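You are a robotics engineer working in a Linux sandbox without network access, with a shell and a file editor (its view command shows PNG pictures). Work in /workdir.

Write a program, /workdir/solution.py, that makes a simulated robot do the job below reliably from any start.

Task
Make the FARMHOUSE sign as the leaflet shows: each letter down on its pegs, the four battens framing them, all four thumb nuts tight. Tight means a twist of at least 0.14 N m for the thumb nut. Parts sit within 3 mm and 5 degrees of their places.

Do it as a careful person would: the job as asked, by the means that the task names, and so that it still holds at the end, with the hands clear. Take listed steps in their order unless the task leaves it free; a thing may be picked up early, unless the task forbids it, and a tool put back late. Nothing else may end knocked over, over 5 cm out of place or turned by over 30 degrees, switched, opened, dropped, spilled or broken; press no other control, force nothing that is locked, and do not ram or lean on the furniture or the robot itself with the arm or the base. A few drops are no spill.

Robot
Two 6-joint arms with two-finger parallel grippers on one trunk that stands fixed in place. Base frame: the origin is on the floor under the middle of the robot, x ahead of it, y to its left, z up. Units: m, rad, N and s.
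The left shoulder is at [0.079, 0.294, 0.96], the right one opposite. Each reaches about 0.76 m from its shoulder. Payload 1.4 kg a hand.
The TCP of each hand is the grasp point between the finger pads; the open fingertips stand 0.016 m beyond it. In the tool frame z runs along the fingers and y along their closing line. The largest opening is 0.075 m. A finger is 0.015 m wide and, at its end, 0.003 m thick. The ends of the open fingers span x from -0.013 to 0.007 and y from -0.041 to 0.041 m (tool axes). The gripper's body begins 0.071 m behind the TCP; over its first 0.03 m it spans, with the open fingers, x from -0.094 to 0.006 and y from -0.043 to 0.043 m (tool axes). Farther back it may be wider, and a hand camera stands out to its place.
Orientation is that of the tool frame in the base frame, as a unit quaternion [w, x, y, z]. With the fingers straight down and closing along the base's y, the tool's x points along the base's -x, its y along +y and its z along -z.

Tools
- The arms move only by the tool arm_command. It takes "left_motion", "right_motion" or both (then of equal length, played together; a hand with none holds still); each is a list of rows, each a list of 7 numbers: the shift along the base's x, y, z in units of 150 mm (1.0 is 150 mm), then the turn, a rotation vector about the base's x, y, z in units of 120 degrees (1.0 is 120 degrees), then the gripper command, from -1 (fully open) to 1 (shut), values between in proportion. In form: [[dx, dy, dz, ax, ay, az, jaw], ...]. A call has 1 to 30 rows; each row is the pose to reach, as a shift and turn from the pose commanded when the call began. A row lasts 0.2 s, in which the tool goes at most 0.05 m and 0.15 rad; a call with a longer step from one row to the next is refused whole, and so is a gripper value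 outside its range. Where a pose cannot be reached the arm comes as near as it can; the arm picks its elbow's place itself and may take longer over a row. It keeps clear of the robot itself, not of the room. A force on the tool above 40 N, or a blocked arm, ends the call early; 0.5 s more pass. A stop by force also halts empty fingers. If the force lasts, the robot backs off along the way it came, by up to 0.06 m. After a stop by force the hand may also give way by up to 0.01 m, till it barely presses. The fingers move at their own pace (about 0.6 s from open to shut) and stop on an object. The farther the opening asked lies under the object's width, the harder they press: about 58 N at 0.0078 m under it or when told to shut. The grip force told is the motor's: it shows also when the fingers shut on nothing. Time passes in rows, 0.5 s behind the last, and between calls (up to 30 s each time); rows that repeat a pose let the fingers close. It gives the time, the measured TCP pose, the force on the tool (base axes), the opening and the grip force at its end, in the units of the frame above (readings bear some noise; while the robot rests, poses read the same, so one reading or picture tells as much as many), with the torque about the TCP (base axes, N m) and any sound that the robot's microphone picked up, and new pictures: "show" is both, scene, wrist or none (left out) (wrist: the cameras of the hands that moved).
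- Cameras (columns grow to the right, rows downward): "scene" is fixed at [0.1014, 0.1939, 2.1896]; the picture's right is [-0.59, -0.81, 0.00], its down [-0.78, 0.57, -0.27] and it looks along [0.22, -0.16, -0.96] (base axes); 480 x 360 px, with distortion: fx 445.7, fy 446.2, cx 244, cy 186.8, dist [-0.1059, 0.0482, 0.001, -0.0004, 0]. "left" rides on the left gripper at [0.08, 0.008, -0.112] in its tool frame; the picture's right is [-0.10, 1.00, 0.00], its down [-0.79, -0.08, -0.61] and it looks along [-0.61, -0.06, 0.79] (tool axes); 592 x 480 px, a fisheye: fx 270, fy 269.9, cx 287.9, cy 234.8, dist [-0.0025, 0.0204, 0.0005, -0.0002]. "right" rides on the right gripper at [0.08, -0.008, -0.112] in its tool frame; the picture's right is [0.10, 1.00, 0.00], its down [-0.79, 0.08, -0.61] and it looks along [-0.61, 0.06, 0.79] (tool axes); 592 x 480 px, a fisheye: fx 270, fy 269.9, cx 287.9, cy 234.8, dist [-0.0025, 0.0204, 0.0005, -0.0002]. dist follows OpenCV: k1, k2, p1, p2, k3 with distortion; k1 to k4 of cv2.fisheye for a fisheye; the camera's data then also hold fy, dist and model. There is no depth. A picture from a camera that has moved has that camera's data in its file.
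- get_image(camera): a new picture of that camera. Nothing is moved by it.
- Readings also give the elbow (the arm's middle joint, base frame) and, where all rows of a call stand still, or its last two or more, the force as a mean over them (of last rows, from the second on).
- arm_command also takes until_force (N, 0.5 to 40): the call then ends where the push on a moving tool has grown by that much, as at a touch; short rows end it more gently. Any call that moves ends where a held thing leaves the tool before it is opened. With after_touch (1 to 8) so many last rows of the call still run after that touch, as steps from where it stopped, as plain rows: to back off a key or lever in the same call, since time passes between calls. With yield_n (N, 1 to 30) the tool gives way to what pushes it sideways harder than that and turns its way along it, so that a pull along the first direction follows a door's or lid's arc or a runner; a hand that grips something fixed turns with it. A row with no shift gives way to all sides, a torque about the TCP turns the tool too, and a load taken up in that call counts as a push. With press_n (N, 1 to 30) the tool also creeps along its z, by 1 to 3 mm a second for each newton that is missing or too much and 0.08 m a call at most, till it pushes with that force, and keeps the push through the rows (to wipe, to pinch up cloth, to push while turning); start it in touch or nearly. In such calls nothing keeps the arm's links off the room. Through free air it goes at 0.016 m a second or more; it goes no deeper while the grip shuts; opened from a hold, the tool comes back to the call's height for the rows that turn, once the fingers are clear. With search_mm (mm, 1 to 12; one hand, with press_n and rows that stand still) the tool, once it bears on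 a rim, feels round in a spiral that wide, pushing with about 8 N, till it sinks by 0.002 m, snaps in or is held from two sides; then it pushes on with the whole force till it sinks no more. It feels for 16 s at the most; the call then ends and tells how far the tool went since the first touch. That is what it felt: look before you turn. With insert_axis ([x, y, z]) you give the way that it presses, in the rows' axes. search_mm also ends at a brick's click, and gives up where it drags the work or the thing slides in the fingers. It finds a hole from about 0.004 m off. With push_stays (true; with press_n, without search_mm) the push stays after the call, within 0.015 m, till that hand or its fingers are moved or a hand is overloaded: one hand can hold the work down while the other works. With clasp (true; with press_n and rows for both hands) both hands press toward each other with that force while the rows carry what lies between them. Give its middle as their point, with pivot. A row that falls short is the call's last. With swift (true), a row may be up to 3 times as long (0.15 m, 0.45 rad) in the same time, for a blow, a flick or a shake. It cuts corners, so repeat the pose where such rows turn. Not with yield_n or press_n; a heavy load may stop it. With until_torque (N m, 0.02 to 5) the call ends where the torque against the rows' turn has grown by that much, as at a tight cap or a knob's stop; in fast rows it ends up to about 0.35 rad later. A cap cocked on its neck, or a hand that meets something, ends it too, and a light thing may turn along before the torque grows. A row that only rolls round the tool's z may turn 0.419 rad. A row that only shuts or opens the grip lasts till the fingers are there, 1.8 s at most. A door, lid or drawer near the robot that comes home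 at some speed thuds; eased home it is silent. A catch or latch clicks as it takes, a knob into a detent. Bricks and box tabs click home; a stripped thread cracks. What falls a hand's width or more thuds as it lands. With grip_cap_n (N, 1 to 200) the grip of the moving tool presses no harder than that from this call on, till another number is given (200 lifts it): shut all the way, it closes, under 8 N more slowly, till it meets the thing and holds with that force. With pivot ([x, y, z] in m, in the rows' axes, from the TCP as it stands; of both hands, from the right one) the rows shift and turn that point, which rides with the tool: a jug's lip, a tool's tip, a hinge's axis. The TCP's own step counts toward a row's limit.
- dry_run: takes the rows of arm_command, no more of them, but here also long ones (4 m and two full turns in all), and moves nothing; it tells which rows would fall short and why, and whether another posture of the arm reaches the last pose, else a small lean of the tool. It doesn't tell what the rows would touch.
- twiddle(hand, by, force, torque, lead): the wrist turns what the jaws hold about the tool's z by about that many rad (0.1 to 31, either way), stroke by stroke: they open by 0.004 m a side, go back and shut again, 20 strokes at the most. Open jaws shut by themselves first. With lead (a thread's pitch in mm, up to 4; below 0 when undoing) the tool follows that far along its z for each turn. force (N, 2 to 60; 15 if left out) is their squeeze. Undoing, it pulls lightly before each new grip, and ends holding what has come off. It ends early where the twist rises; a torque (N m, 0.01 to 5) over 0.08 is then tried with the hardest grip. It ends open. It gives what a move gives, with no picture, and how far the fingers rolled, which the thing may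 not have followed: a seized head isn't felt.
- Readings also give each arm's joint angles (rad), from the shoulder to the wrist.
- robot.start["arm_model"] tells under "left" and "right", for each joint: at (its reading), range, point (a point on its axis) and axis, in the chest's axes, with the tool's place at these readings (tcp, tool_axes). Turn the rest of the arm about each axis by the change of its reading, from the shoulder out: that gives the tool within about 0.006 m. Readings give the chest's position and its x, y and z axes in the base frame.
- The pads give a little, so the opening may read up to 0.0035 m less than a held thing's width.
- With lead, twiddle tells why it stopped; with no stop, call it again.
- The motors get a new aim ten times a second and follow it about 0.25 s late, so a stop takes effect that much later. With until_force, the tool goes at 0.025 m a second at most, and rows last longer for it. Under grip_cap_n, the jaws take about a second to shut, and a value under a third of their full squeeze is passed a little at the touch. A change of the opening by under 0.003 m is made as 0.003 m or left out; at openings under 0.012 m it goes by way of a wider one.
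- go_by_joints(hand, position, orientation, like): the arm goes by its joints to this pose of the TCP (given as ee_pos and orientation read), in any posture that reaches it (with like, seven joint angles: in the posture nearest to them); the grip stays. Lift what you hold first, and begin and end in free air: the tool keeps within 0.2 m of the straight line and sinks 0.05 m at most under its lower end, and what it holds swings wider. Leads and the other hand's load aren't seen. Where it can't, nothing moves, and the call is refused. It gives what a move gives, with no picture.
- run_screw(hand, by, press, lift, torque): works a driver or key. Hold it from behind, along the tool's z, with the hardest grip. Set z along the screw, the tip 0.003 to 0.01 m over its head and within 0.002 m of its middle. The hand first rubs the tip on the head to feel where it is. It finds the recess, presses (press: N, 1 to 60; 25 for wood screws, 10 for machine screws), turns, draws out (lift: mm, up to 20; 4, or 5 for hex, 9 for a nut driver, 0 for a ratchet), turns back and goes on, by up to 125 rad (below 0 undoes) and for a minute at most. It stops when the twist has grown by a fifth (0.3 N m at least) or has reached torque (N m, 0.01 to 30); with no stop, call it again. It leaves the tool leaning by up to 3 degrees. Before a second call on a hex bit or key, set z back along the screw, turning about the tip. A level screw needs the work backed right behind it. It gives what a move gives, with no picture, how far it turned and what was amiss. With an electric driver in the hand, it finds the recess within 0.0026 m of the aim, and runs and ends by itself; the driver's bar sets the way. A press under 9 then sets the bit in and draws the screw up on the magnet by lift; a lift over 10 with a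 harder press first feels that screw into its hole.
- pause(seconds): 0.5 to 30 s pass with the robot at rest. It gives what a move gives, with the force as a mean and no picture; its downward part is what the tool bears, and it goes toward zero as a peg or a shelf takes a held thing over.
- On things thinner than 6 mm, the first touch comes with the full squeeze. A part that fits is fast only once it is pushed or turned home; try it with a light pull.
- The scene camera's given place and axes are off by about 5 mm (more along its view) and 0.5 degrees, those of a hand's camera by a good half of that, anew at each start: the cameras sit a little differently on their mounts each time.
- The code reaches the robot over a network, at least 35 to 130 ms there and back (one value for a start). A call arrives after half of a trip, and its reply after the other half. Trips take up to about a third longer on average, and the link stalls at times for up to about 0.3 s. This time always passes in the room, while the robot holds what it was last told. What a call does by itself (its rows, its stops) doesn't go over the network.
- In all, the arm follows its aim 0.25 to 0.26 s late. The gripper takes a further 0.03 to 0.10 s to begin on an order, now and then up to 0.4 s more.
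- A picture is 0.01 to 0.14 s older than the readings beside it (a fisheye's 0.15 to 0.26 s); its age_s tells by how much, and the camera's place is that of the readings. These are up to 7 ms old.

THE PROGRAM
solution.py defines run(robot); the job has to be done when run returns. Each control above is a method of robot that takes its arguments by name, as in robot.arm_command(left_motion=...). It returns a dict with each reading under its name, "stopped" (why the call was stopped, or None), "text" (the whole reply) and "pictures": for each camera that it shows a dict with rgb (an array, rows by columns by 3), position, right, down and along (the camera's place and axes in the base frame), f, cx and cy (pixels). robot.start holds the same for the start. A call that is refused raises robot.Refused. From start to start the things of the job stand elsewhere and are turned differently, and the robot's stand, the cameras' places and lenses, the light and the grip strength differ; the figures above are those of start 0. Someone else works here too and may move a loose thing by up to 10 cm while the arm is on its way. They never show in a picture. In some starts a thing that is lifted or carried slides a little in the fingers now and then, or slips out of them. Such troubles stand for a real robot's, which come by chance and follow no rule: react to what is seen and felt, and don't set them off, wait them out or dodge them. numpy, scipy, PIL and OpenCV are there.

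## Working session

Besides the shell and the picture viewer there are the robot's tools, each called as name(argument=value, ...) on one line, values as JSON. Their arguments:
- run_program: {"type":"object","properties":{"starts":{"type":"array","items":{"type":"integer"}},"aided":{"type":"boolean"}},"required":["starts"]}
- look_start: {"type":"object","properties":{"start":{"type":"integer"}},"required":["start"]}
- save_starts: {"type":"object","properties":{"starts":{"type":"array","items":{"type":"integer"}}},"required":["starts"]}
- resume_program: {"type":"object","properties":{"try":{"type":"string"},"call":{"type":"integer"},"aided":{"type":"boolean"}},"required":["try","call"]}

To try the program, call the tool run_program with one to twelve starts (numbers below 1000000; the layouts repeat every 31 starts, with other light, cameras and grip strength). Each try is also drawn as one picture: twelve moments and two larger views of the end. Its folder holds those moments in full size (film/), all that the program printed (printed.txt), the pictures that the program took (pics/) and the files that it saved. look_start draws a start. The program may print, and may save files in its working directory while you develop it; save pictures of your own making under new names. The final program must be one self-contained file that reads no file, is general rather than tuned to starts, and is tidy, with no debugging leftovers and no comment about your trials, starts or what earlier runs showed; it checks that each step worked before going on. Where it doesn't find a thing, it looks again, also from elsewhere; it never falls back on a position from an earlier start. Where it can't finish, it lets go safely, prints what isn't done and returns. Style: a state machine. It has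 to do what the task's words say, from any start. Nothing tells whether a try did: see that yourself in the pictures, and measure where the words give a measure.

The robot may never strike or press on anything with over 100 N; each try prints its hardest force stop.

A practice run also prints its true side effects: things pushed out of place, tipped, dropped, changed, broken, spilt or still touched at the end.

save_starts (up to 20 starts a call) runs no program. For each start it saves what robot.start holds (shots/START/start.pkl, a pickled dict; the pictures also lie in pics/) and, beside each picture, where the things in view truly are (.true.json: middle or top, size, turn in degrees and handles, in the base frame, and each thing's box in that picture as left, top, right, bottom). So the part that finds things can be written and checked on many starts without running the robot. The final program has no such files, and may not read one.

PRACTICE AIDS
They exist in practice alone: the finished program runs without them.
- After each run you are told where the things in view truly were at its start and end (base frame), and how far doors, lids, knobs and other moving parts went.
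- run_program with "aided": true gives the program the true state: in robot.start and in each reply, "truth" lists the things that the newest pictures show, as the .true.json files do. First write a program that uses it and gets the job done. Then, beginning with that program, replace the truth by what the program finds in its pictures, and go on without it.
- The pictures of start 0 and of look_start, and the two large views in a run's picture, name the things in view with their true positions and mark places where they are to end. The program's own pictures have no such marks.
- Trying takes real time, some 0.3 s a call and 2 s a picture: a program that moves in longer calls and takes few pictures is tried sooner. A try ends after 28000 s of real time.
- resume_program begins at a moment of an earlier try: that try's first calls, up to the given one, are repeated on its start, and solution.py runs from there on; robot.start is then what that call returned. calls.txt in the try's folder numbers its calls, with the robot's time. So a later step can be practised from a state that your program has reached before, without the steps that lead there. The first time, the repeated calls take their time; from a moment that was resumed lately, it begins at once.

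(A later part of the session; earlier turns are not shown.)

```bash
cd /workdir; cat src/p3_view.py src/p4_find.py
```

```text
# ---------------------------------------------------------------- pictures

def sample(image, pixels):
    grid = pixels.astype(np.float32).reshape(len(pixels), -1, 2)
    values = cv2.remap(image, grid[..., 0], grid[..., 1], cv2.INTER_CUBIC)
    return values.reshape(pixels.shape[:-1] + image.shape[2:])


class Fit:
    """A pose found in a picture, with the share of its edges that agree and their number."""

    def __init__(self, pose, share=0.0, count=0, information=None, closeness=0.0):
        self.pose, self.share, self.count, self.information = pose, share, count, information
        self.closeness = closeness

    @property
    def merit(self):
        """Edges that agree, less twice those that do not."""
        return self.count * (3 - 2 / max(self.share, 0.01))


class View:
    """A picture of a hand camera, with the pose of the tool that carries the camera."""

    def __init__(self, picture, tool, mount, opening, gains):
        self.lens = picture
        self.tool, self.mount, self.opening = tool, mount, opening
        self.rgb = cv2.GaussianBlur(np.asarray(picture["rgb"], np.float32), (0, 0), 0.6) * np.float32(gains)
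        self.level = cv2.GaussianBlur(self.rgb.mean(2), (0, 0), 1.5) + 15

    @property
    def camera(self):
        return self.tool @ self.mount

    @property
    def eye(self):
        return self.camera[:3, 3]

    def project(self, points):
        """Pixels of points in the camera's frame."""
        k = self.lens["dist"]
        off = np.hypot(points[..., 0], points[..., 1]) + 1e-12
        angle = np.arctan2(off, points[..., 2])
        a2 = angle * angle
        scale = angle * (1 + a2 * (k[0] + a2 * (k[1] + a2 * (k[2] + a2 * k[3])))) / off
        return np.stack([points[..., 0] * scale * self.lens["f"] + self.lens["cx"],
                         points[..., 1] * scale * self.lens["fy"] + self.lens["cy"]], -1)

    def pixels(self, points):
        return self.project(apply(inverse(self.camera), points))

    def inside(self, pixels, margin=4):
        rows, columns = self.rgb.shape[:2]
        u, v = pixels[..., 0], pixels[..., 1]
        return ((u > margin) & (u < columns - margin) & (v > margin) & (v < rows - margin)
                & (np.hypot(u - self.lens["cx"], v - self.lens["cy"]) < 1.11 * self.lens["f"] - margin))

    def past_fingers(self, points, margin=0.01):
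        """Which points, in the tool's frame, the hand does not hide."""
        eye = self.mount[:3, 3]

        def bearing(p):
            d = p - eye
            return np.arctan2(-d[..., 0], d[..., 2]), d[..., 1] / (np.hypot(d[..., 0], d[..., 2]) + 1e-9)

        ahead, across = bearing(points)
        free = ahead < 50 * DEG
        for sign in (1, -1):
            lines = [bearing((line * MM + [0, self.opening / 2, 0]) * [1, sign, 1])
                     for line in (FINGER_BACK, FINGER_PAD, FINGER_BACK * [1, 0, 1])]
            spans = np.array([np.interp(ahead, *line) for line in lines])
            beyond = np.maximum(sign * points[..., 1], sign * eye[1]) > self.opening / 2 - 2 * MM
            free &= ~(beyond & (ahead > lines[0][0][0] - margin) & (across > spans.min(0) - margin)
                      & (across < spans.max(0) + margin))
        return free

    def shows(self, points, solids=()):
        """Which points lie in the picture, hidden neither by the hand nor by (shape, pose) solids."""
        seen = self.inside(self.pixels(points)) & self.past_fingers(apply(inverse(self.tool), points))
        for shape, pose in solids:
            which = np.flatnonzero(seen)
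            start, eye = apply(inverse(pose), points[which]), apply(inverse(pose), self.eye)
            way = unit(eye - start)
            reach = shape.radius + shape.height
            near = norm(np.cross(start, way), axis=1) < reach
            which, start, way = which[near], start[near], way[near]
            rise = np.where(np.abs(way[:, 2]) < 0.2, 0.2, way[:, 2])
            heights = np.linspace(-0.5, 0.5, 9) * shape.height
            along = np.maximum((heights - start[:, 2:]) / rise[:, None], 0)
            seen[which] = shape.gap(start[:, None] + along[..., None] * way[:, None]).min(1) > 1.5 * MM
        return seen

    def visible_edges(self, edges, pose, solids=()):
        """The edges of a thing at a pose that are in sight; edges is a function of the eye's place."""
        own = edges(apply(inverse(pose), self.eye))
        return own[self.shows(apply(pose, own[:, :3]), solids)]

    def search(self, edges, X, reach):
        """Looks across each edge, at X in the camera's frame, for the step in its channel."""
        points = apply(X, edges[:, :3])
        at = self.project(points)
        along = unit(self.project(points + 1e-4 * edges[:, 3:6] @ X[:3, :3].T) - at)
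        across = np.c_[-along[:, 1], along[:, 0]]
        steps = np.arange(-reach - 1.5, reach + 1.6, 0.5)
        lines = at[:, None] + steps[None, :, None] * across[:, None]
        colours = sum(sample(self.rgb, lines + offset * along[:, None]) for offset in (-1, 0, 1)) / 3
        change, steps = colours[:, 4:] - colours[:, :-4], steps[2:-2]
        channels = edges[:, 6].astype(int)
        slope = np.einsum("nsc,nc->ns", change, CHANNELS[channels])
        slope[channels == ANY] = norm(change[channels == ANY] @ ANY_CHANGE.T, axis=2)
        peak = (slope[:, 1:-1] >= slope[:, :-2]) & (slope[:, 1:-1] >= slope[:, 2:])
        merit = np.where(peak, slope[:, 1:-1], 0) * np.exp(-0.5 * (steps[1:-1] / reach) ** 2)
        best, row = merit.argmax(1) + 1, np.arange(len(edges))
        a, b, c = slope[row, best - 1], slope[row, best], slope[row, best + 1]
        offset = steps[best] + np.clip(0.25 * (a - c) / np.minimum(a - 2 * b + c, -1e-6), -0.5, 0.5)
        found = at + offset[:, None] * across
        contrast = b / np.maximum(sample(self.level, found[:, None])[:, 0], 15)
        weight = np.clip(contrast / 0.12, 0, 1) * (contrast > 0.04) * peak[row, best - 1] * self.inside(found)
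        return found, across, weight

    def align(self, edges, X, prior, reaches, start=None):
        """Moves edges from X in the camera's frame onto the picture; prior weighs the move."""
        pose = X if start is None else start
        if len(edges) < 8:
            return Fit(pose, information=np.zeros((6, 6)))
        points = edges[:, :3]
        families = edges[:, 6:7] == np.unique(edges[:, 6])
        swell = np.zeros(families.shape[1])
        stiffness = np.diag(np.r_[np.zeros(6), np.full(len(swell), 4.0)])
        stiffness[:6, :6] = prior
        for reach in reaches:
            found, across, weight = self.search(edges, pose, reach)
            for step in range(3):
                seen = apply(pose, points)
                at = self.project(seen)
                slopes = np.stack([((self.project(seen + 1e-5 * axis) - at) * across).sum(1) / 1e-5
                                   for axis in pose[:3, :3].T], 1)
                J = np.c_[slopes, np.cross(points, slopes), families]
                error = ((found - at) * across).sum(1) - families @ swell
                spread = max(0.4, 0.35 * reach * 0.65 ** step)
                w = weight / (1 + (error / spread) ** 2) ** 1.5 / max(0.7, spread) ** 2
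                H = J.T @ (J * w[:, None])
                d = np.linalg.solve(H + stiffness, J.T @ (w * error) - stiffness @ np.r_[six(inverse(X) @ pose), swell])
                pose, swell = pose @ small(d), swell + d[6:]
        agree = (np.abs(error) < 0.9) & (weight > 0)
        information = H[:6, :6] - H[:6, 6:] @ np.linalg.solve((H + stiffness)[6:, 6:], H[6:, :6])
        return Fit(pose, agree.mean(), int(agree.sum()), information, np.mean(weight / (1 + (error / 0.5) ** 2)))

    def fit(self, edges, pose, spread, reaches, solids=(), start=None):
        """Fits edges near a pose; spread is its doubt, in its own axes."""
        to_camera = inverse(self.camera)
        prior = np.diag(1 / np.square(spread))
        fit = Fit(pose if start is None else start)
        for part in (reaches[:-2], reaches[-2:]):
            if len(part):
                shown = self.visible_edges(edges, fit.pose, solids)
                fit = self.align(shown, to_camera @ pose, prior, part, to_camera @ fit.pose)
                fit.pose = self.camera @ fit.pose
        return fit

    def from_above(self, xs, ys, z):
        """The picture laid onto a level grid, and where that grid is in sight."""
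        x, y = np.meshgrid(xs, ys)
        points = np.stack([x, y, np.full_like(x, z)], -1)
        pixels = self.pixels(points)
        seen = self.inside(pixels) & self.past_fingers(apply(inverse(self.tool), points), 0.02)
        return sample(self.rgb, pixels), seen


# ---------------------------------------------------------------- finding the parts

CELL = 2 * MM
LYING = np.array([8 * MM, 8 * MM, 8 * MM, 0.25, 0.25, 0.25])
LYING_LONG = np.array([8 * MM, 8 * MM, 3 * MM, 0.1, 0.008, 0.05])
TEMPLATES = {}


def ramp(value, low, high):
    return np.clip((value - low) / (high - low), 0, 1)


def level_grid(view, z, around, reach):
    """The picture from above on a grid of CELL, with its axes and where it is in sight."""
    steps = np.arange(-round(reach / CELL) * 2, round(reach / CELL) * 2) * CELL / 2
    rgb, seen = view.from_above(around[0] + steps, around[1] + steps, z)
    size = (len(steps) // 2,) * 2
    seen = cv2.resize(seen.astype(np.float32), size, interpolation=cv2.INTER_AREA) > 0.9
    steps = steps[::2] + CELL / 4
    return np.maximum(cv2.resize(rgb, size, interpolation=cv2.INTER_AREA), 0), seen, around[0] + steps, around[1] + steps


def templates(shape):
    """The inward directions along a shape's top outline, at every turn."""
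    if shape.name not in TEMPLATES:
        edges = np.vstack([edges_along(at_height(loop, 0), TIN, 1.0, 0.0) for loop in shape.loops])
        half = int(shape.radius / CELL) + 2
        TEMPLATES[shape.name] = []
        for yaw in np.arange(0, 180 if shape.symmetric else 360, 10) * DEG:
            turned = moved(edges, flat(0, 0, 0, yaw))
            cells = np.rint(turned[:, :2] / CELL).astype(int) + half
            image = np.zeros((2 * half + 1, 2 * half + 1, 2), np.float32)
            np.add.at(image, (cells[:, 1], cells[:, 0]), np.c_[-turned[:, 4], turned[:, 3]] / len(edges))
            TEMPLATES[shape.name].append((yaw, image))
    return TEMPLATES[shape.name]


def peaks(score, count, apart, least):
    score = score.copy()
    for _ in range(count):
        _, best, _, (column, row) = cv2.minMaxLoc(score)
        if best < least:
            return
        yield row, column
        cv2.circle(score, (column, row), apart, 0, -1)


def fit_lying(view, shape, pose, solids=()):
    """Fits a part that lies about level at a pose, or leans over an edge there."""
    pixel = norm(view.eye - pose[:3, 3]) / view.lens["f"]
    wide = float(np.clip(4 * MM / pixel, 4, 9))
    reaches = (wide, wide * 0.7, 3, 2, 2)
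    best = view.fit(shape.edges, pose, LYING_LONG if shape is LONG else LYING, reaches, solids)
    if 0.4 < best.share < 0.88 and shape is not LONG:
        for angle in np.arange(0, 360, 60) * DEG:
            leaning = pose @ small([0, 0, 0, 0.3 * np.cos(angle), 0.3 * np.sin(angle), 0])
            fit = view.fit(shape.edges, pose, LYING, reaches, solids, start=leaning)
            if fit.count > best.count + 2:
                best = fit
    return best


def find_letters(view, names, mat, around, reach, tries=2):
    """Yields (name, fit) for what looks like one of these letters, lying face up."""
    top = mat + LETTER_HEIGHT * MM - 2 * MM
    rgb, seen, xs, ys = level_grid(view, top, around, reach)
    r, g, b = cv2.split(rgb + 10)
    tin = ramp(b / g, 0.88, 1.0) * ramp(r / g, 0.82, 0.94) * ramp(r / g, 1.45, 1.25) * ramp(b, 35, 70) * seen
    image = cv2.GaussianBlur(np.log(b) + 0.5 * tin.astype(np.float32), (0, 0), 0.8)
    slope = np.dstack([cv2.Sobel(image, -1, 1, 0), cv2.Sobel(image, -1, 0, 1)]) / 8
    slope *= cv2.erode(seen.astype(np.uint8), np.ones((3, 3)))[..., None] / (norm(slope, axis=2, keepdims=True) + 0.05)
    likely = cv2.blur(tin, (21, 21)) > 0.12
    if not likely.any():
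        return
    left, upper, width, height = cv2.boundingRect(likely.astype(np.uint8))
    for name in names:
        shape = LETTERS[name]
        half = len(templates(shape)[0][1]) // 2
        window = np.pad(slope, ((half, half), (half, half), (0, 0)))[upper:upper + height + 2 * half,
                                                                    left:left + width + 2 * half]
        scores = np.array([cv2.matchTemplate(window, image, cv2.TM_CCORR) for _, image in templates(shape)])
        scores *= likely[upper:upper + height, left:left + width]
        for row, column in peaks(scores.max(0), tries, 12, 0.28):
            yaw = templates(shape)[scores[:, row, column].argmax()][0]
            pose = flat(xs[left + column], ys[upper + row], top - shape.height / 2, yaw)
            fit = fit_lying(view, shape, pose)
            if fit.share > 0.6 and fit.count > 0.45 * shape.size:
                yield name, fit


def find_battens(view, shape, mat, around, reach, yaws):
    """Yields fits for what looks like a batten of this shape, turned by one of the yaws."""
    middle = mat + shape.height / 2
    rgb, seen, xs, ys = level_grid(view, middle, around, reach)
    r, g, _ = cv2.split(rgb + 5)
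    orange = ((2 * ramp(r / g, 1.18, 1.34) - 1) * seen).astype(np.float32)
    if (orange > 0.5).sum() < 300:
        return
    length = round(2 * shape.outline[:, 0].max() / CELL)
    margin = length // 2
    orange = np.pad(orange, margin)
    centre = (len(orange) - 1) / 2

    def total(image, along, across):
        return cv2.boxFilter(image, -1, (along, across), normalize=False, borderType=cv2.BORDER_CONSTANT)

    best, best_yaw = np.zeros_like(orange), np.zeros_like(orange)
    for yaw in yaws:
        spin = cv2.getRotationMatrix2D((centre, centre), yaw / DEG, 1)
        turned = cv2.warpAffine(orange, spin, orange.shape)
        caps = total(turned, length + 24, 7) - total(turned, length + 6, 7)
        sides = total(turned, length, 29) - total(turned, length, 23)
        score = (total(turned, length - 4, 7) - 2 * caps - 0.5 * sides) / 7
        score = cv2.warpAffine(score, spin, orange.shape, flags=cv2.WARP_INVERSE_MAP)
        best_yaw[score > best] = yaw
        best = np.maximum(best, score)
    for _ in range(3):
        _, score, _, (column, row) = cv2.minMaxLoc(best)
        if score < (100 if shape is SHORT else 170):
            return
        pose = flat(xs[0] + (column - margin) * CELL, ys[0] + (row - margin) * CELL, middle, best_yaw[row, column])
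        span = 2 * margin * pose[:2, 0]
        cv2.line(best, np.int32([column, row] - span), np.int32([column, row] + span), 0, 25)
        fit = max((fit_lying(view, shape, pose @ shift(slide * MM)) for slide in (0, -6, 6)), key=lambda f: f.count)
        if fit.share > 0.6 and holes_seen(view, shape, fit.pose):
            yield fit


def holes_seen(view, shape, pose):
    """How many of a batten's holes show as dark spots where they should."""
    seen = 0
    for x, y in shape.holes / MM:
        spots = at_height([(x, y)] + arc(x, y, 6.5, 0, 360, 8)[:-1], shape.lap_top)
        spots = apply(pose, spots * MM)
        if view.shows(spots).all():
            red = sample(view.rgb, view.pixels(spots)[:, None])[:, 0, 0]
            seen += red[0] < 0.8 * np.median(red[1:])
    return seen


def fit_nut(view, pose, solids=()):
    """Fits a nut that lies about as at a pose, but anywhere near it."""
    rolls = 0.15 if 20 * DEG < tilt_of(pose) < 160 * DEG else 0.01
    pose = resting(NUT, pose, view.eye)
    level = frame(at=pose[:3, 3])
    turned = inverse(level) @ pose
    fit = view.fit(lambda eye: moved(NUT.edges(eye @ turned[:3, :3]), turned), level,
                   [7 * MM, 7 * MM, 1.5 * MM, 0.01, 0.01, rolls], (8, 5, 3, 2, 2), solids)
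    fit.pose = fit.pose @ turned
    return fit


def fit_nut_all_ways(view, centre, solids=()):
    """Fits a nut near a point in each of the ways in which it can lie, upright first."""
    centre = fit_nut(view, frame(at=centre), solids).pose[:3, 3]
    return [fit_nut(view, frame(turn(UP * yaw) @ turn([0, tilt, 0]), centre), solids) for tilt in NUT.TILTS
            for yaw in ([0] if tilt in (0, np.pi) else np.arange(0, 360, 20) * DEG)]


def find_nuts(view, mat, around, reach):
    """Yields fits for round black things of a nut's size."""
    rgb, seen, xs, ys = level_grid(view, mat + 6 * MM, around, reach)
    r, g, b = cv2.split(rgb + 5)
    ground = ((b < 0.95 * g) & (r < 1.3 * g) & (g > 60) & seen).astype(np.float32)
    ground_near = cv2.blur(ground, (25, 25))
    level = cv2.blur(g * ground, (25, 25)) / (ground_near + 1e-3)
    dark = (np.maximum(r, g) < np.where((r > 0.93 * g) & (b > 0.86 * g), 0.8, 0.55) * level) & seen & (ground_near > 0.3)
    dark = cv2.morphologyEx(dark.astype(np.uint8), cv2.MORPH_OPEN, cv2.getStructuringElement(cv2.MORPH_ELLIPSE, (7, 7)))
    _, _, stats, centres = cv2.connectedComponentsWithStats(dark)
    for (*_, area), (column, row) in zip(stats[1:], centres[1:]):
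        if 50 < area < 330:
            at = np.array([xs[0] + column * CELL, ys[0] + row * CELL, mat + 6 * MM])
            fit = fit_nut(view, frame(at=at))
            if 0.35 < fit.share < 0.8:
                fit = max(fit_nut_all_ways(view, at), key=lambda fit: fit.share)
            if fit.share > 0.6 and fit.count > 20:
                yield fit


def fit_board(view, doubt, reaches, solids=(), landmarks=()):
    """Fits the tool's pose to the board and to (shape, pose) landmarks on it.

    The doubt is the covariance of that pose in the tool's axes.
    """
    def edges(eye):
        return np.vstack([board_edges(eye), post_edges(PEGS, PEG_RADIUS, 4 * MM, 11 * MM, BRASS, eye),
                          post_edges(STUDS, STUD_RADIUS, 3 * MM, 26 * MM, ANY, eye)])

    rows = [view.visible_edges(edges, np.eye(4), solids)]
    for shape, pose in landmarks:
        others = [solid for solid in solids if solid[1] is not pose]
        rows.append(moved(view.visible_edges(shape.edges, pose, others)[::2], pose))
    fit = view.align(moved(np.vstack(rows), inverse(view.tool)), inverse(view.mount), np.linalg.inv(doubt), reaches)
    fit.pose = view.tool @ inverse(view.mount @ fit.pose)
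    return fit


def find_board(view, height):
    """The board's pose from its dark shape on the mat and its print, or None; the view is in the base frame."""
    cell = 4 * MM
    along, across = np.arange(-0.6, 0.6, cell), np.arange(-0.3, 0.3, cell)
    middle = np.array([view.eye[0] + 0.15, 0])
    width, length = round(BOARD_WIDTH * MM / cell), round(BOARD_LENGTH * MM / cell)
    rgb, seen = view.from_above(middle[0] + across, middle[1] + along, height)
    r, g, _ = cv2.split(np.maximum(rgb, 1))
    dark = (ramp(g / np.percentile(g[seen], 70), 0.75, 0.5) * ramp(r / g, 1.9, 1.6) - 0.5) * seen
    maps = np.dstack([dark, ramp(r / g, 1.1, 1.0) * ramp(g, 40, 70) * seen]).astype(np.float32)
    yaws, scores = np.arange(-12, 13, 2) * DEG, []
    for yaw in yaws:
        spin = cv2.getRotationMatrix2D((len(across) / 2, len(along) / 2), yaw / DEG, 1)
        turned = cv2.warpAffine(maps, spin, dark.shape[::-1])
        inner = cv2.boxFilter(turned, -1, (width, length), normalize=False)
        ring = cv2.boxFilter(turned, -1, (width + 8, length + 16), normalize=False) - inner
        scores.append(inner[..., 0] - inner[..., 1] + ring[..., 1] - ring[..., 0])
    scores = np.array(scores)
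    loose = np.array([0.03, 0.03, 0.01, 0.04, 0.04, 0.1])
    for row, column in peaks(scores.max(0), 3, width // 2, 1):
        yaw = yaws[scores[:, row, column].argmax()]
        guess = flat(*(middle + turn(UP * yaw)[:2, :2] @ [across[column], along[row]]), height, yaw - np.pi / 2)
        for slide in (0, 12, -12, 24, -24, 36, -36, 48, -48, 60, -60):
            fit = view.fit(board_rim, guess @ shift(slide * MM), loose, (8, 8, 8, 5, 3))
            fit = view.fit(board_edges, fit.pose, loose, (8, 6, 4, 2, 2))
            if fit.share > 0.8 and fit.count > 300:
                return fit.pose
    return None


def colour_gains(view):
    """Gains that give the mat beside the board its usual colour, or None."""
    spots = [(x, y) for x in np.arange(-0.3, 0.3, 0.01) for y in (-0.085, -0.078, 0.078)]
    spots = at_height(spots, MAT_Z)
    spots = spots[view.shows(spots)]
    if len(spots) < 30:
        return None
    colours = sample(view.rgb, view.pixels(spots)[:, None])[:, 0] + 1
    return np.array([0.8, 1, 0.89]) / np.median(colours / colours[:, 1:2], axis=0)
```

```bash
cd /workdir; cat src/p5_robot.py
```

```text
# ---------------------------------------------------------------- where the arms truly are

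PLAY = np.array([6, 29, 15, 21, 18, 14]) * 1e-3
SAG = np.array([0, 5, 3, -1, 0, 0]) * 1e-3
BACKLASH = np.array([3.2, 2, 0.5, 3, 3.4, 3.2]) * 1e-3
FLEX = np.array([0, 45, 0, 94, 88, 0]) * 1e-3
STIFFNESS = np.array([80, 80, 80, 10, 10, 10.0])
MODEL_DOUBT = np.diag(np.square([0.8 * MM] * 3 + [0.003] * 3))
FULL_OPENING = 0.075


class Calibration:
    """A Kalman filter over the board's pose and, for each arm, the errors of its readings.

    An arm has six numbers each for joint offsets, the tool's seat, backlash and flex.
    """

    def __init__(self):
        arm = np.r_[np.zeros(12), BACKLASH, FLEX]
        doubt = np.r_[[0.02] * 3, [0.06] * 3, [1.5 * MM] * 3, [0.006] * 3, [0.001] * 6, [0.02] * 6]
        self.state = np.r_[0.45, 0, 0.748, -np.pi / 2, arm, arm]
        self.covariance = np.diag(np.square(np.r_[0.2, 0.2, 0.01, 0.3, doubt, doubt]))

    @staticmethod
    def place(side):
        start = 4 + 24 * SIDES.index(side)
        return slice(start, start + 24)

    @property
    def board(self):
        return flat(*self.state[:4])

    @staticmethod
    def weight_levers(side, q):
        M, J = forward(side, q, True)
        centre = M[:3, :3] @ [-0.044, 0, -0.1]
        return -(J[:3] + np.cross(J[3:].T, centre).T)[2]

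    def terms(self, side):
        return self.state[self.place(side)].reshape(4, 6)

    def true_joints(self, side, q, way):
        offsets, _, backlash, flex = self.terms(side)
        return q + offsets - backlash * way + flex * self.weight_levers(side, q + offsets)

    def read_joints(self, side, q, way):
        offsets, _, backlash, flex = self.terms(side)
        return q - offsets + backlash * way - flex * self.weight_levers(side, q)

    def predict(self, side, q, way):
        """The tool's pose, and how its pose against the board changes with the state."""
        true = self.true_joints(side, q, way)
        M, J = forward(side, true, True)
        M = M @ small(self.terms(side)[1])
        to_tool = np.kron(np.eye(2), M[:3, :3].T)
        J = to_tool @ J
        H = np.zeros((6, len(self.state)))
        H[:3, :3] = -M[:3, :3].T
        H[:, 3] = -to_tool @ np.r_[np.cross(UP, M[:3, 3] - self.state[:3]), UP]
        H[:, self.place(side)] = np.c_[J, np.eye(6), -J * way, J * self.weight_levers(side, true)]
        return M, H

    def doubt(self, side, q, way):
        H = self.predict(side, q, way)[1]
        return H @ self.covariance @ H.T + MODEL_DOUBT

    def loosen_board(self, amount):
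        self.covariance[[0, 1, 3], [0, 1, 3]] += np.square([amount, amount, amount / 0.3])

    def update(self, side, q, way, on_board, information):
        """Takes in the tool's pose as it was seen in the board's frame."""
        noise = np.linalg.inv(information + np.eye(6)) + MODEL_DOUBT
        before = self.state.copy()
        for _ in range(3):
            M, H = self.predict(side, q, way)
            surprise = six(inverse(M) @ self.board @ on_board) + H @ (self.state - before)
            gain = self.covariance @ H.T @ np.linalg.inv(H @ self.covariance @ H.T + noise)
            self.state = before + gain @ surprise
        self.covariance -= gain @ H @ self.covariance
        self.covariance = (self.covariance + self.covariance.T) / 2
        drifting = np.arange(6) + self.place(side).start
        self.covariance[drifting, drifting] += 0.0002 ** 2
        self.loosen_board(0.05 * MM)


class Arm:
    """One arm. Friction holds each joint back by its play, so commands lead the joint by as much."""

    def __init__(self, side, calibration, reply):
        self.side, self.calibration = side, calibration
        self.outward = -1 if side == "left" else 1
        self.mount, self.gains = None, None
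        self.play = {1: PLAY - SAG, -1: PLAY + SAG}
        self.read(reply)
        self.command = self.q.copy()
        self.jaw = -1.0
        self.in_step = False
        self.refused = []

    def read(self, reply):
        q = np.array(reply[self.side + "_joint angles"])[[0, 1, 3, 4, 5, 6]] - np.array([0, 0, 1, 1, 1, 0]) * np.pi / 2
        self.q = q * ([-1, 1, 1, 1, 1, 1] if self.side == "left" else [1, 1, 1, 1, -1, -1])
        self.opening = reply[self.side + "_opening"]
        self.twist = reply[self.side + "_moment"][2]

    @property
    def way(self):
        return np.tanh(2 * (self.command - self.q) / PLAY)

    @property
    def joints(self):
        return self.calibration.true_joints(self.side, self.q, self.way)

    @property
    def seat(self):
        return small(self.calibration.terms(self.side)[1])

    @property
    def tool(self):
        return self.tool_at(self.joints)

    def tool_at(self, joints):
        """The tool's pose in the board's frame."""
        return inverse(self.calibration.board) @ forward(self.side, joints) @ self.seat

    def joints_for(self, tool):
        return backward(self.side, self.calibration.board @ tool @ inverse(self.seat))

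    def room(self, joints):
        """How far the joints keep from their ends, in radians."""
        q = joints - self.calibration.terms(self.side)[0]
        return min((q - JOINT_LOW - PLAY).min(), (JOINT_HIGH - PLAY - q).min())

    def plays(self, joints):
        """The leads that move the joints up and down; the shoulder's grow with the arm's reach."""
        load = np.array([1, 1 - 0.36 * joints[2], 1, 1, 1, 1])
        return self.play[1] * load, -self.play[-1] * load

    def commands_for(self, path, push=None):
        """Commands that take the true joints along a path; push is a force to add at its end."""
        aim, command, commands = self.joints, self.command.copy(), []
        travel = np.abs(path - aim).max(0)
        present = np.clip(self.command - self.q, -1.4 * PLAY, 1.4 * PLAY) * (travel < 0.02)
        resting = (travel <= 0.001) & ((np.arange(6) == 2) | (push is not None))
        command = np.where(resting, self.q + np.mean(self.plays(aim), 0), command)
        self.last_way = np.zeros(6)
        for joints in path:
            way = np.sign(joints - aim) * (np.abs(joints - aim) > 0.001)
            up, down = self.plays(joints)
            lead = np.where(way > 0, np.maximum(up, present), np.minimum(down, present))
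            command = np.where(way != 0, self.calibration.read_joints(self.side, joints, way) + lead, command)
            aim = np.where(way != 0, joints, aim)
            self.last_way = np.where(way != 0, way, self.last_way)
            commands.append(command)
        if push is not None:
            commands += [command + share * self.strain(np.r_[push, 0, 0, 0]) for share in (0.33, 0.67, 1)]
        return list(np.clip(commands, JOINT_LOW - [0, 0, 0.15, 0, 0, 0], JOINT_HIGH))

    def strain(self, wrench):
        """What a force and a torque at the tool, in the board's axes, add to the joints' commands."""
        return self.rates(self.tool[:3, 3]).T @ wrench / STIFFNESS

    def rates(self, point):
        """How a point that rides with the tool shifts and turns for each joint, in the board's axes."""
        M, J = forward(self.side, self.joints, True)
        board = self.calibration.board
        lever = apply(board, point) - M[:3, 3]
        return np.kron(np.eye(2), board[:3, :3].T) @ np.r_[J[:3] + np.cross(J[3:].T, lever).T, J[3:]]

    def line(self, start, goal, step=0.012):
        """The true joint angles along a straight move of the tool."""
        size = max(norm(goal[:3, 3] - start[:3, 3]), 0.3 * norm(six(inverse(start) @ goal)[3:]))
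        return [self.joints_for(between(start, goal, share)) for share in np.linspace(0, 1, int(size / step) + 2)[1:]]

    def learn_play(self, before):
        for way, lead in zip((1, -1), self.plays(self.q)):
            sure = (self.last_way == way) & (way * (self.q - before) > 0.004)
            ratio = np.clip((self.command - self.q) / lead, 0.4, 1.6)
            self.play[way] = np.where(sure, self.play[way] * (0.9 + 0.1 * ratio), self.play[way])


class Trouble(Exception):
    """A step did not work."""


class Body:
    """The robot: moves the arms along paths of true joint angles and takes pictures."""

    def __init__(self, robot):
        self.robot = robot
        self.calibration = Calibration()
        self.arms = {side: Arm(side, self.calibration, robot.start) for side in SIDES}

    def read(self, reply):
        for arm in self.arms.values():
            arm.read(reply)
        return reply

    def take_command(self, arm):
        """Rows count from the commanded pose, which only a move by joints states outright."""
        M = forward(arm.side, np.clip(arm.q, JOINT_LOW, JOINT_HIGH))
        for rise in (0.01, 0.04):
            goal = shift(z=rise) @ M
            try:
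                self.robot.go_by_joints(hand=arm.side, position=goal[:3, 3].tolist(), orientation=quaternion(goal[:3, :3]))
            except self.robot.Refused:
                continue
            arm.command, arm.in_step = backward(arm.side, goal), True
            break
        self.read(self.robot.pause(seconds=0.5))

    @staticmethod
    def rows(arm, commands, jaw):
        origin = forward(arm.side, arm.command)
        poses = [forward(arm.side, command) for command in commands]
        return [[*((M[:3, 3] - origin[:3, 3]) / 0.15).tolist(),
                 *(turn_vector(M[:3, :3] @ origin[:3, :3].T) / (120 * DEG)).tolist(), float(jaw)] for M in poses]

    def send(self, commands, **options):
        """Plays equally long lists of joint commands, by arm."""
        steps = {arm: [arm.command] for arm in commands}
        for index in range(len(next(iter(commands.values())))):
            size = 0
            for arm, own in commands.items():
                A, B = forward(arm.side, steps[arm][-1]), forward(arm.side, own[index])
                size = max(size, norm(B[:3, 3] - A[:3, 3]) / 0.045, norm(six(inverse(A) @ B)[3:]) / 0.135)
            for arm, own in commands.items():
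                steps[arm] += list(np.linspace(steps[arm][-1], own[index], int(size) + 2)[1:])
        for first in range(1, len(next(iter(steps.values()))), 22):
            batch = {arm: own[first:first + 22] for arm, own in steps.items()}
            self.play({arm: self.rows(arm, own, arm.jaw) for arm, own in batch.items()},
                      {arm: own[-1] for arm, own in batch.items()}, **options)

    def play(self, rows, ends, **options):
        """Plays rows, by arm, that end at the given joint commands."""
        reply = self.read(self.robot.arm_command(**{arm.side + "_motion": own for arm, own in rows.items()}, **options))
        short = bool(reply["stopped"]) or "short" in reply["text"]
        for arm, end in ends.items():
            arm.command = arm.q.copy() if short else end
            arm.in_step &= not short
        if short:
            raise Trouble("the move ended early: " + (reply["stopped"] or "out of reach"))

    def follow(self, paths, push=None, free=True):
        """Takes arms along paths of true joint angles, together, and lets them come to rest."""
        for arm, path in paths.items():
            if min(joints[2] for joints in path) < ELBOW_STRAIGHT + 0.01:
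                raise Trouble("the way is out of reach")
            if not arm.in_step:
                self.take_command(arm)
        before = {arm: arm.q for arm in paths}
        commands = {arm: arm.commands_for(path, push) for arm, path in paths.items()}
        length = max(map(len, commands.values())) + 2
        self.send({arm: own + own[-1:] * (length - len(own)) for arm, own in commands.items()})
        if free and push is None:
            for arm in paths:
                arm.learn_play(before[arm])

    def move(self, goals, step=0.012, **options):
        """Moves tools, by arm, straight to their poses."""
        starts = {arm: arm.tool for arm in goals}
        size = max(max(norm(goals[arm][:3, 3] - M[:3, 3]), 0.3 * norm(six(inverse(M) @ goals[arm])[3:]))
                   for arm, M in starts.items())
        shares = np.linspace(0, 1, int(size / step) + 2)[1:]
        self.follow({arm: [arm.joints_for(between(M, goals[arm], share)) for share in shares]
                     for arm, M in starts.items()}, **options)

    def settle(self, goals, tolerance):
        """Moves tools to their poses, again where the readings show them off."""
        for _ in range(3):
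            self.move(goals, 0.007)
            goals = {arm: goal for arm, goal in goals.items() if norm(arm.tool[:3, 3] - goal[:3, 3]) > tolerance}
            if not goals:
                break

    def stir(self, arms, force, twist):
        """Lets tools that bear on something push once round sideways, and twist to and fro."""
        wrenches = [np.r_[force * np.cos(angle), force * np.sin(angle), 0, 0, 0, twist * np.sin(2 * angle + force)]
                    for angle in np.arange(0, 391, 30) * DEG] + [np.zeros(6)]
        self.send({arm: [arm.command + arm.strain(wrench) for wrench in wrenches] for arm in arms})

    def stroke(self, arm, path, opening, squeeze):
        """Opens the fingers, swings along a path of true joint angles, grips and swings back."""
        commands = arm.commands_for(np.array(path + path[-2::-1]))
        out, back = commands[:len(path)], commands[len(path):]
        rows = (self.rows(arm, [arm.command] + out + out[-1:], 1 - 2 * opening / FULL_OPENING)
                + self.rows(arm, out[-1:] + back + back[-1:], 1.0))
        arm.jaw = 1.0
        self.play({arm: rows}, {arm: back[-1]}, swift=True, grip_cap_n=squeeze)

    def allows(self, arm, tool):
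        """Whether the robot would go to a pose without meeting itself; notes a pose that it would not."""
        joints = arm.joints_for(tool)
        commands = np.linspace(arm.command, self.calibration.read_joints(arm.side, joints, 0), 6)[1:]
        reply = self.robot.dry_run(**{arm.side + "_motion": self.rows(arm, commands, arm.jaw)})
        short = "5" in reply.get(arm.side + " hand would fall short", "").split("(")[0]
        if short:
            arm.refused.append(joints)
        return not short

    def relax(self, arms):
        """Takes the push out of arms, so that they stay where they are when the fingers let go."""
        self.send({arm: [arm.q + np.mean(arm.plays(arm.q), 0)] * 2 for arm in arms})

    def jaws(self, openings):
        for arm, opening in openings.items():
            arm.jaw = float(np.clip(1 - 2 * opening / FULL_OPENING, -1, 1))
        self.send({arm: [arm.command] * 3 for arm in openings}, grip_cap_n=200)

    def look(self, arm):
        picture = self.robot.get_image(camera=arm.side)["pictures"][arm.side]
        if arm.mount is None:
            self.find_fingers(arm, picture)
        return View(picture, arm.tool, arm.mount, arm.opening, np.ones(3) if arm.gains is None else arm.gains)

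    @staticmethod
    def find_fingers(arm, picture):
        """Takes the camera's place on the hand from the outline of the fingers."""
        mount = nominal_mount(arm.side)
        view = View(picture, np.eye(4), mount, arm.opening, np.ones(3))
        prior = np.diag(1 / np.square([5 * MM] * 3 + [1e-5] * 3))
        fit = view.align(finger_edges(arm.opening), inverse(mount), prior, (14, 8, 4, 2, 2))
        arm.mount = inverse(fit.pose) if fit.share > 0.6 else mount
```

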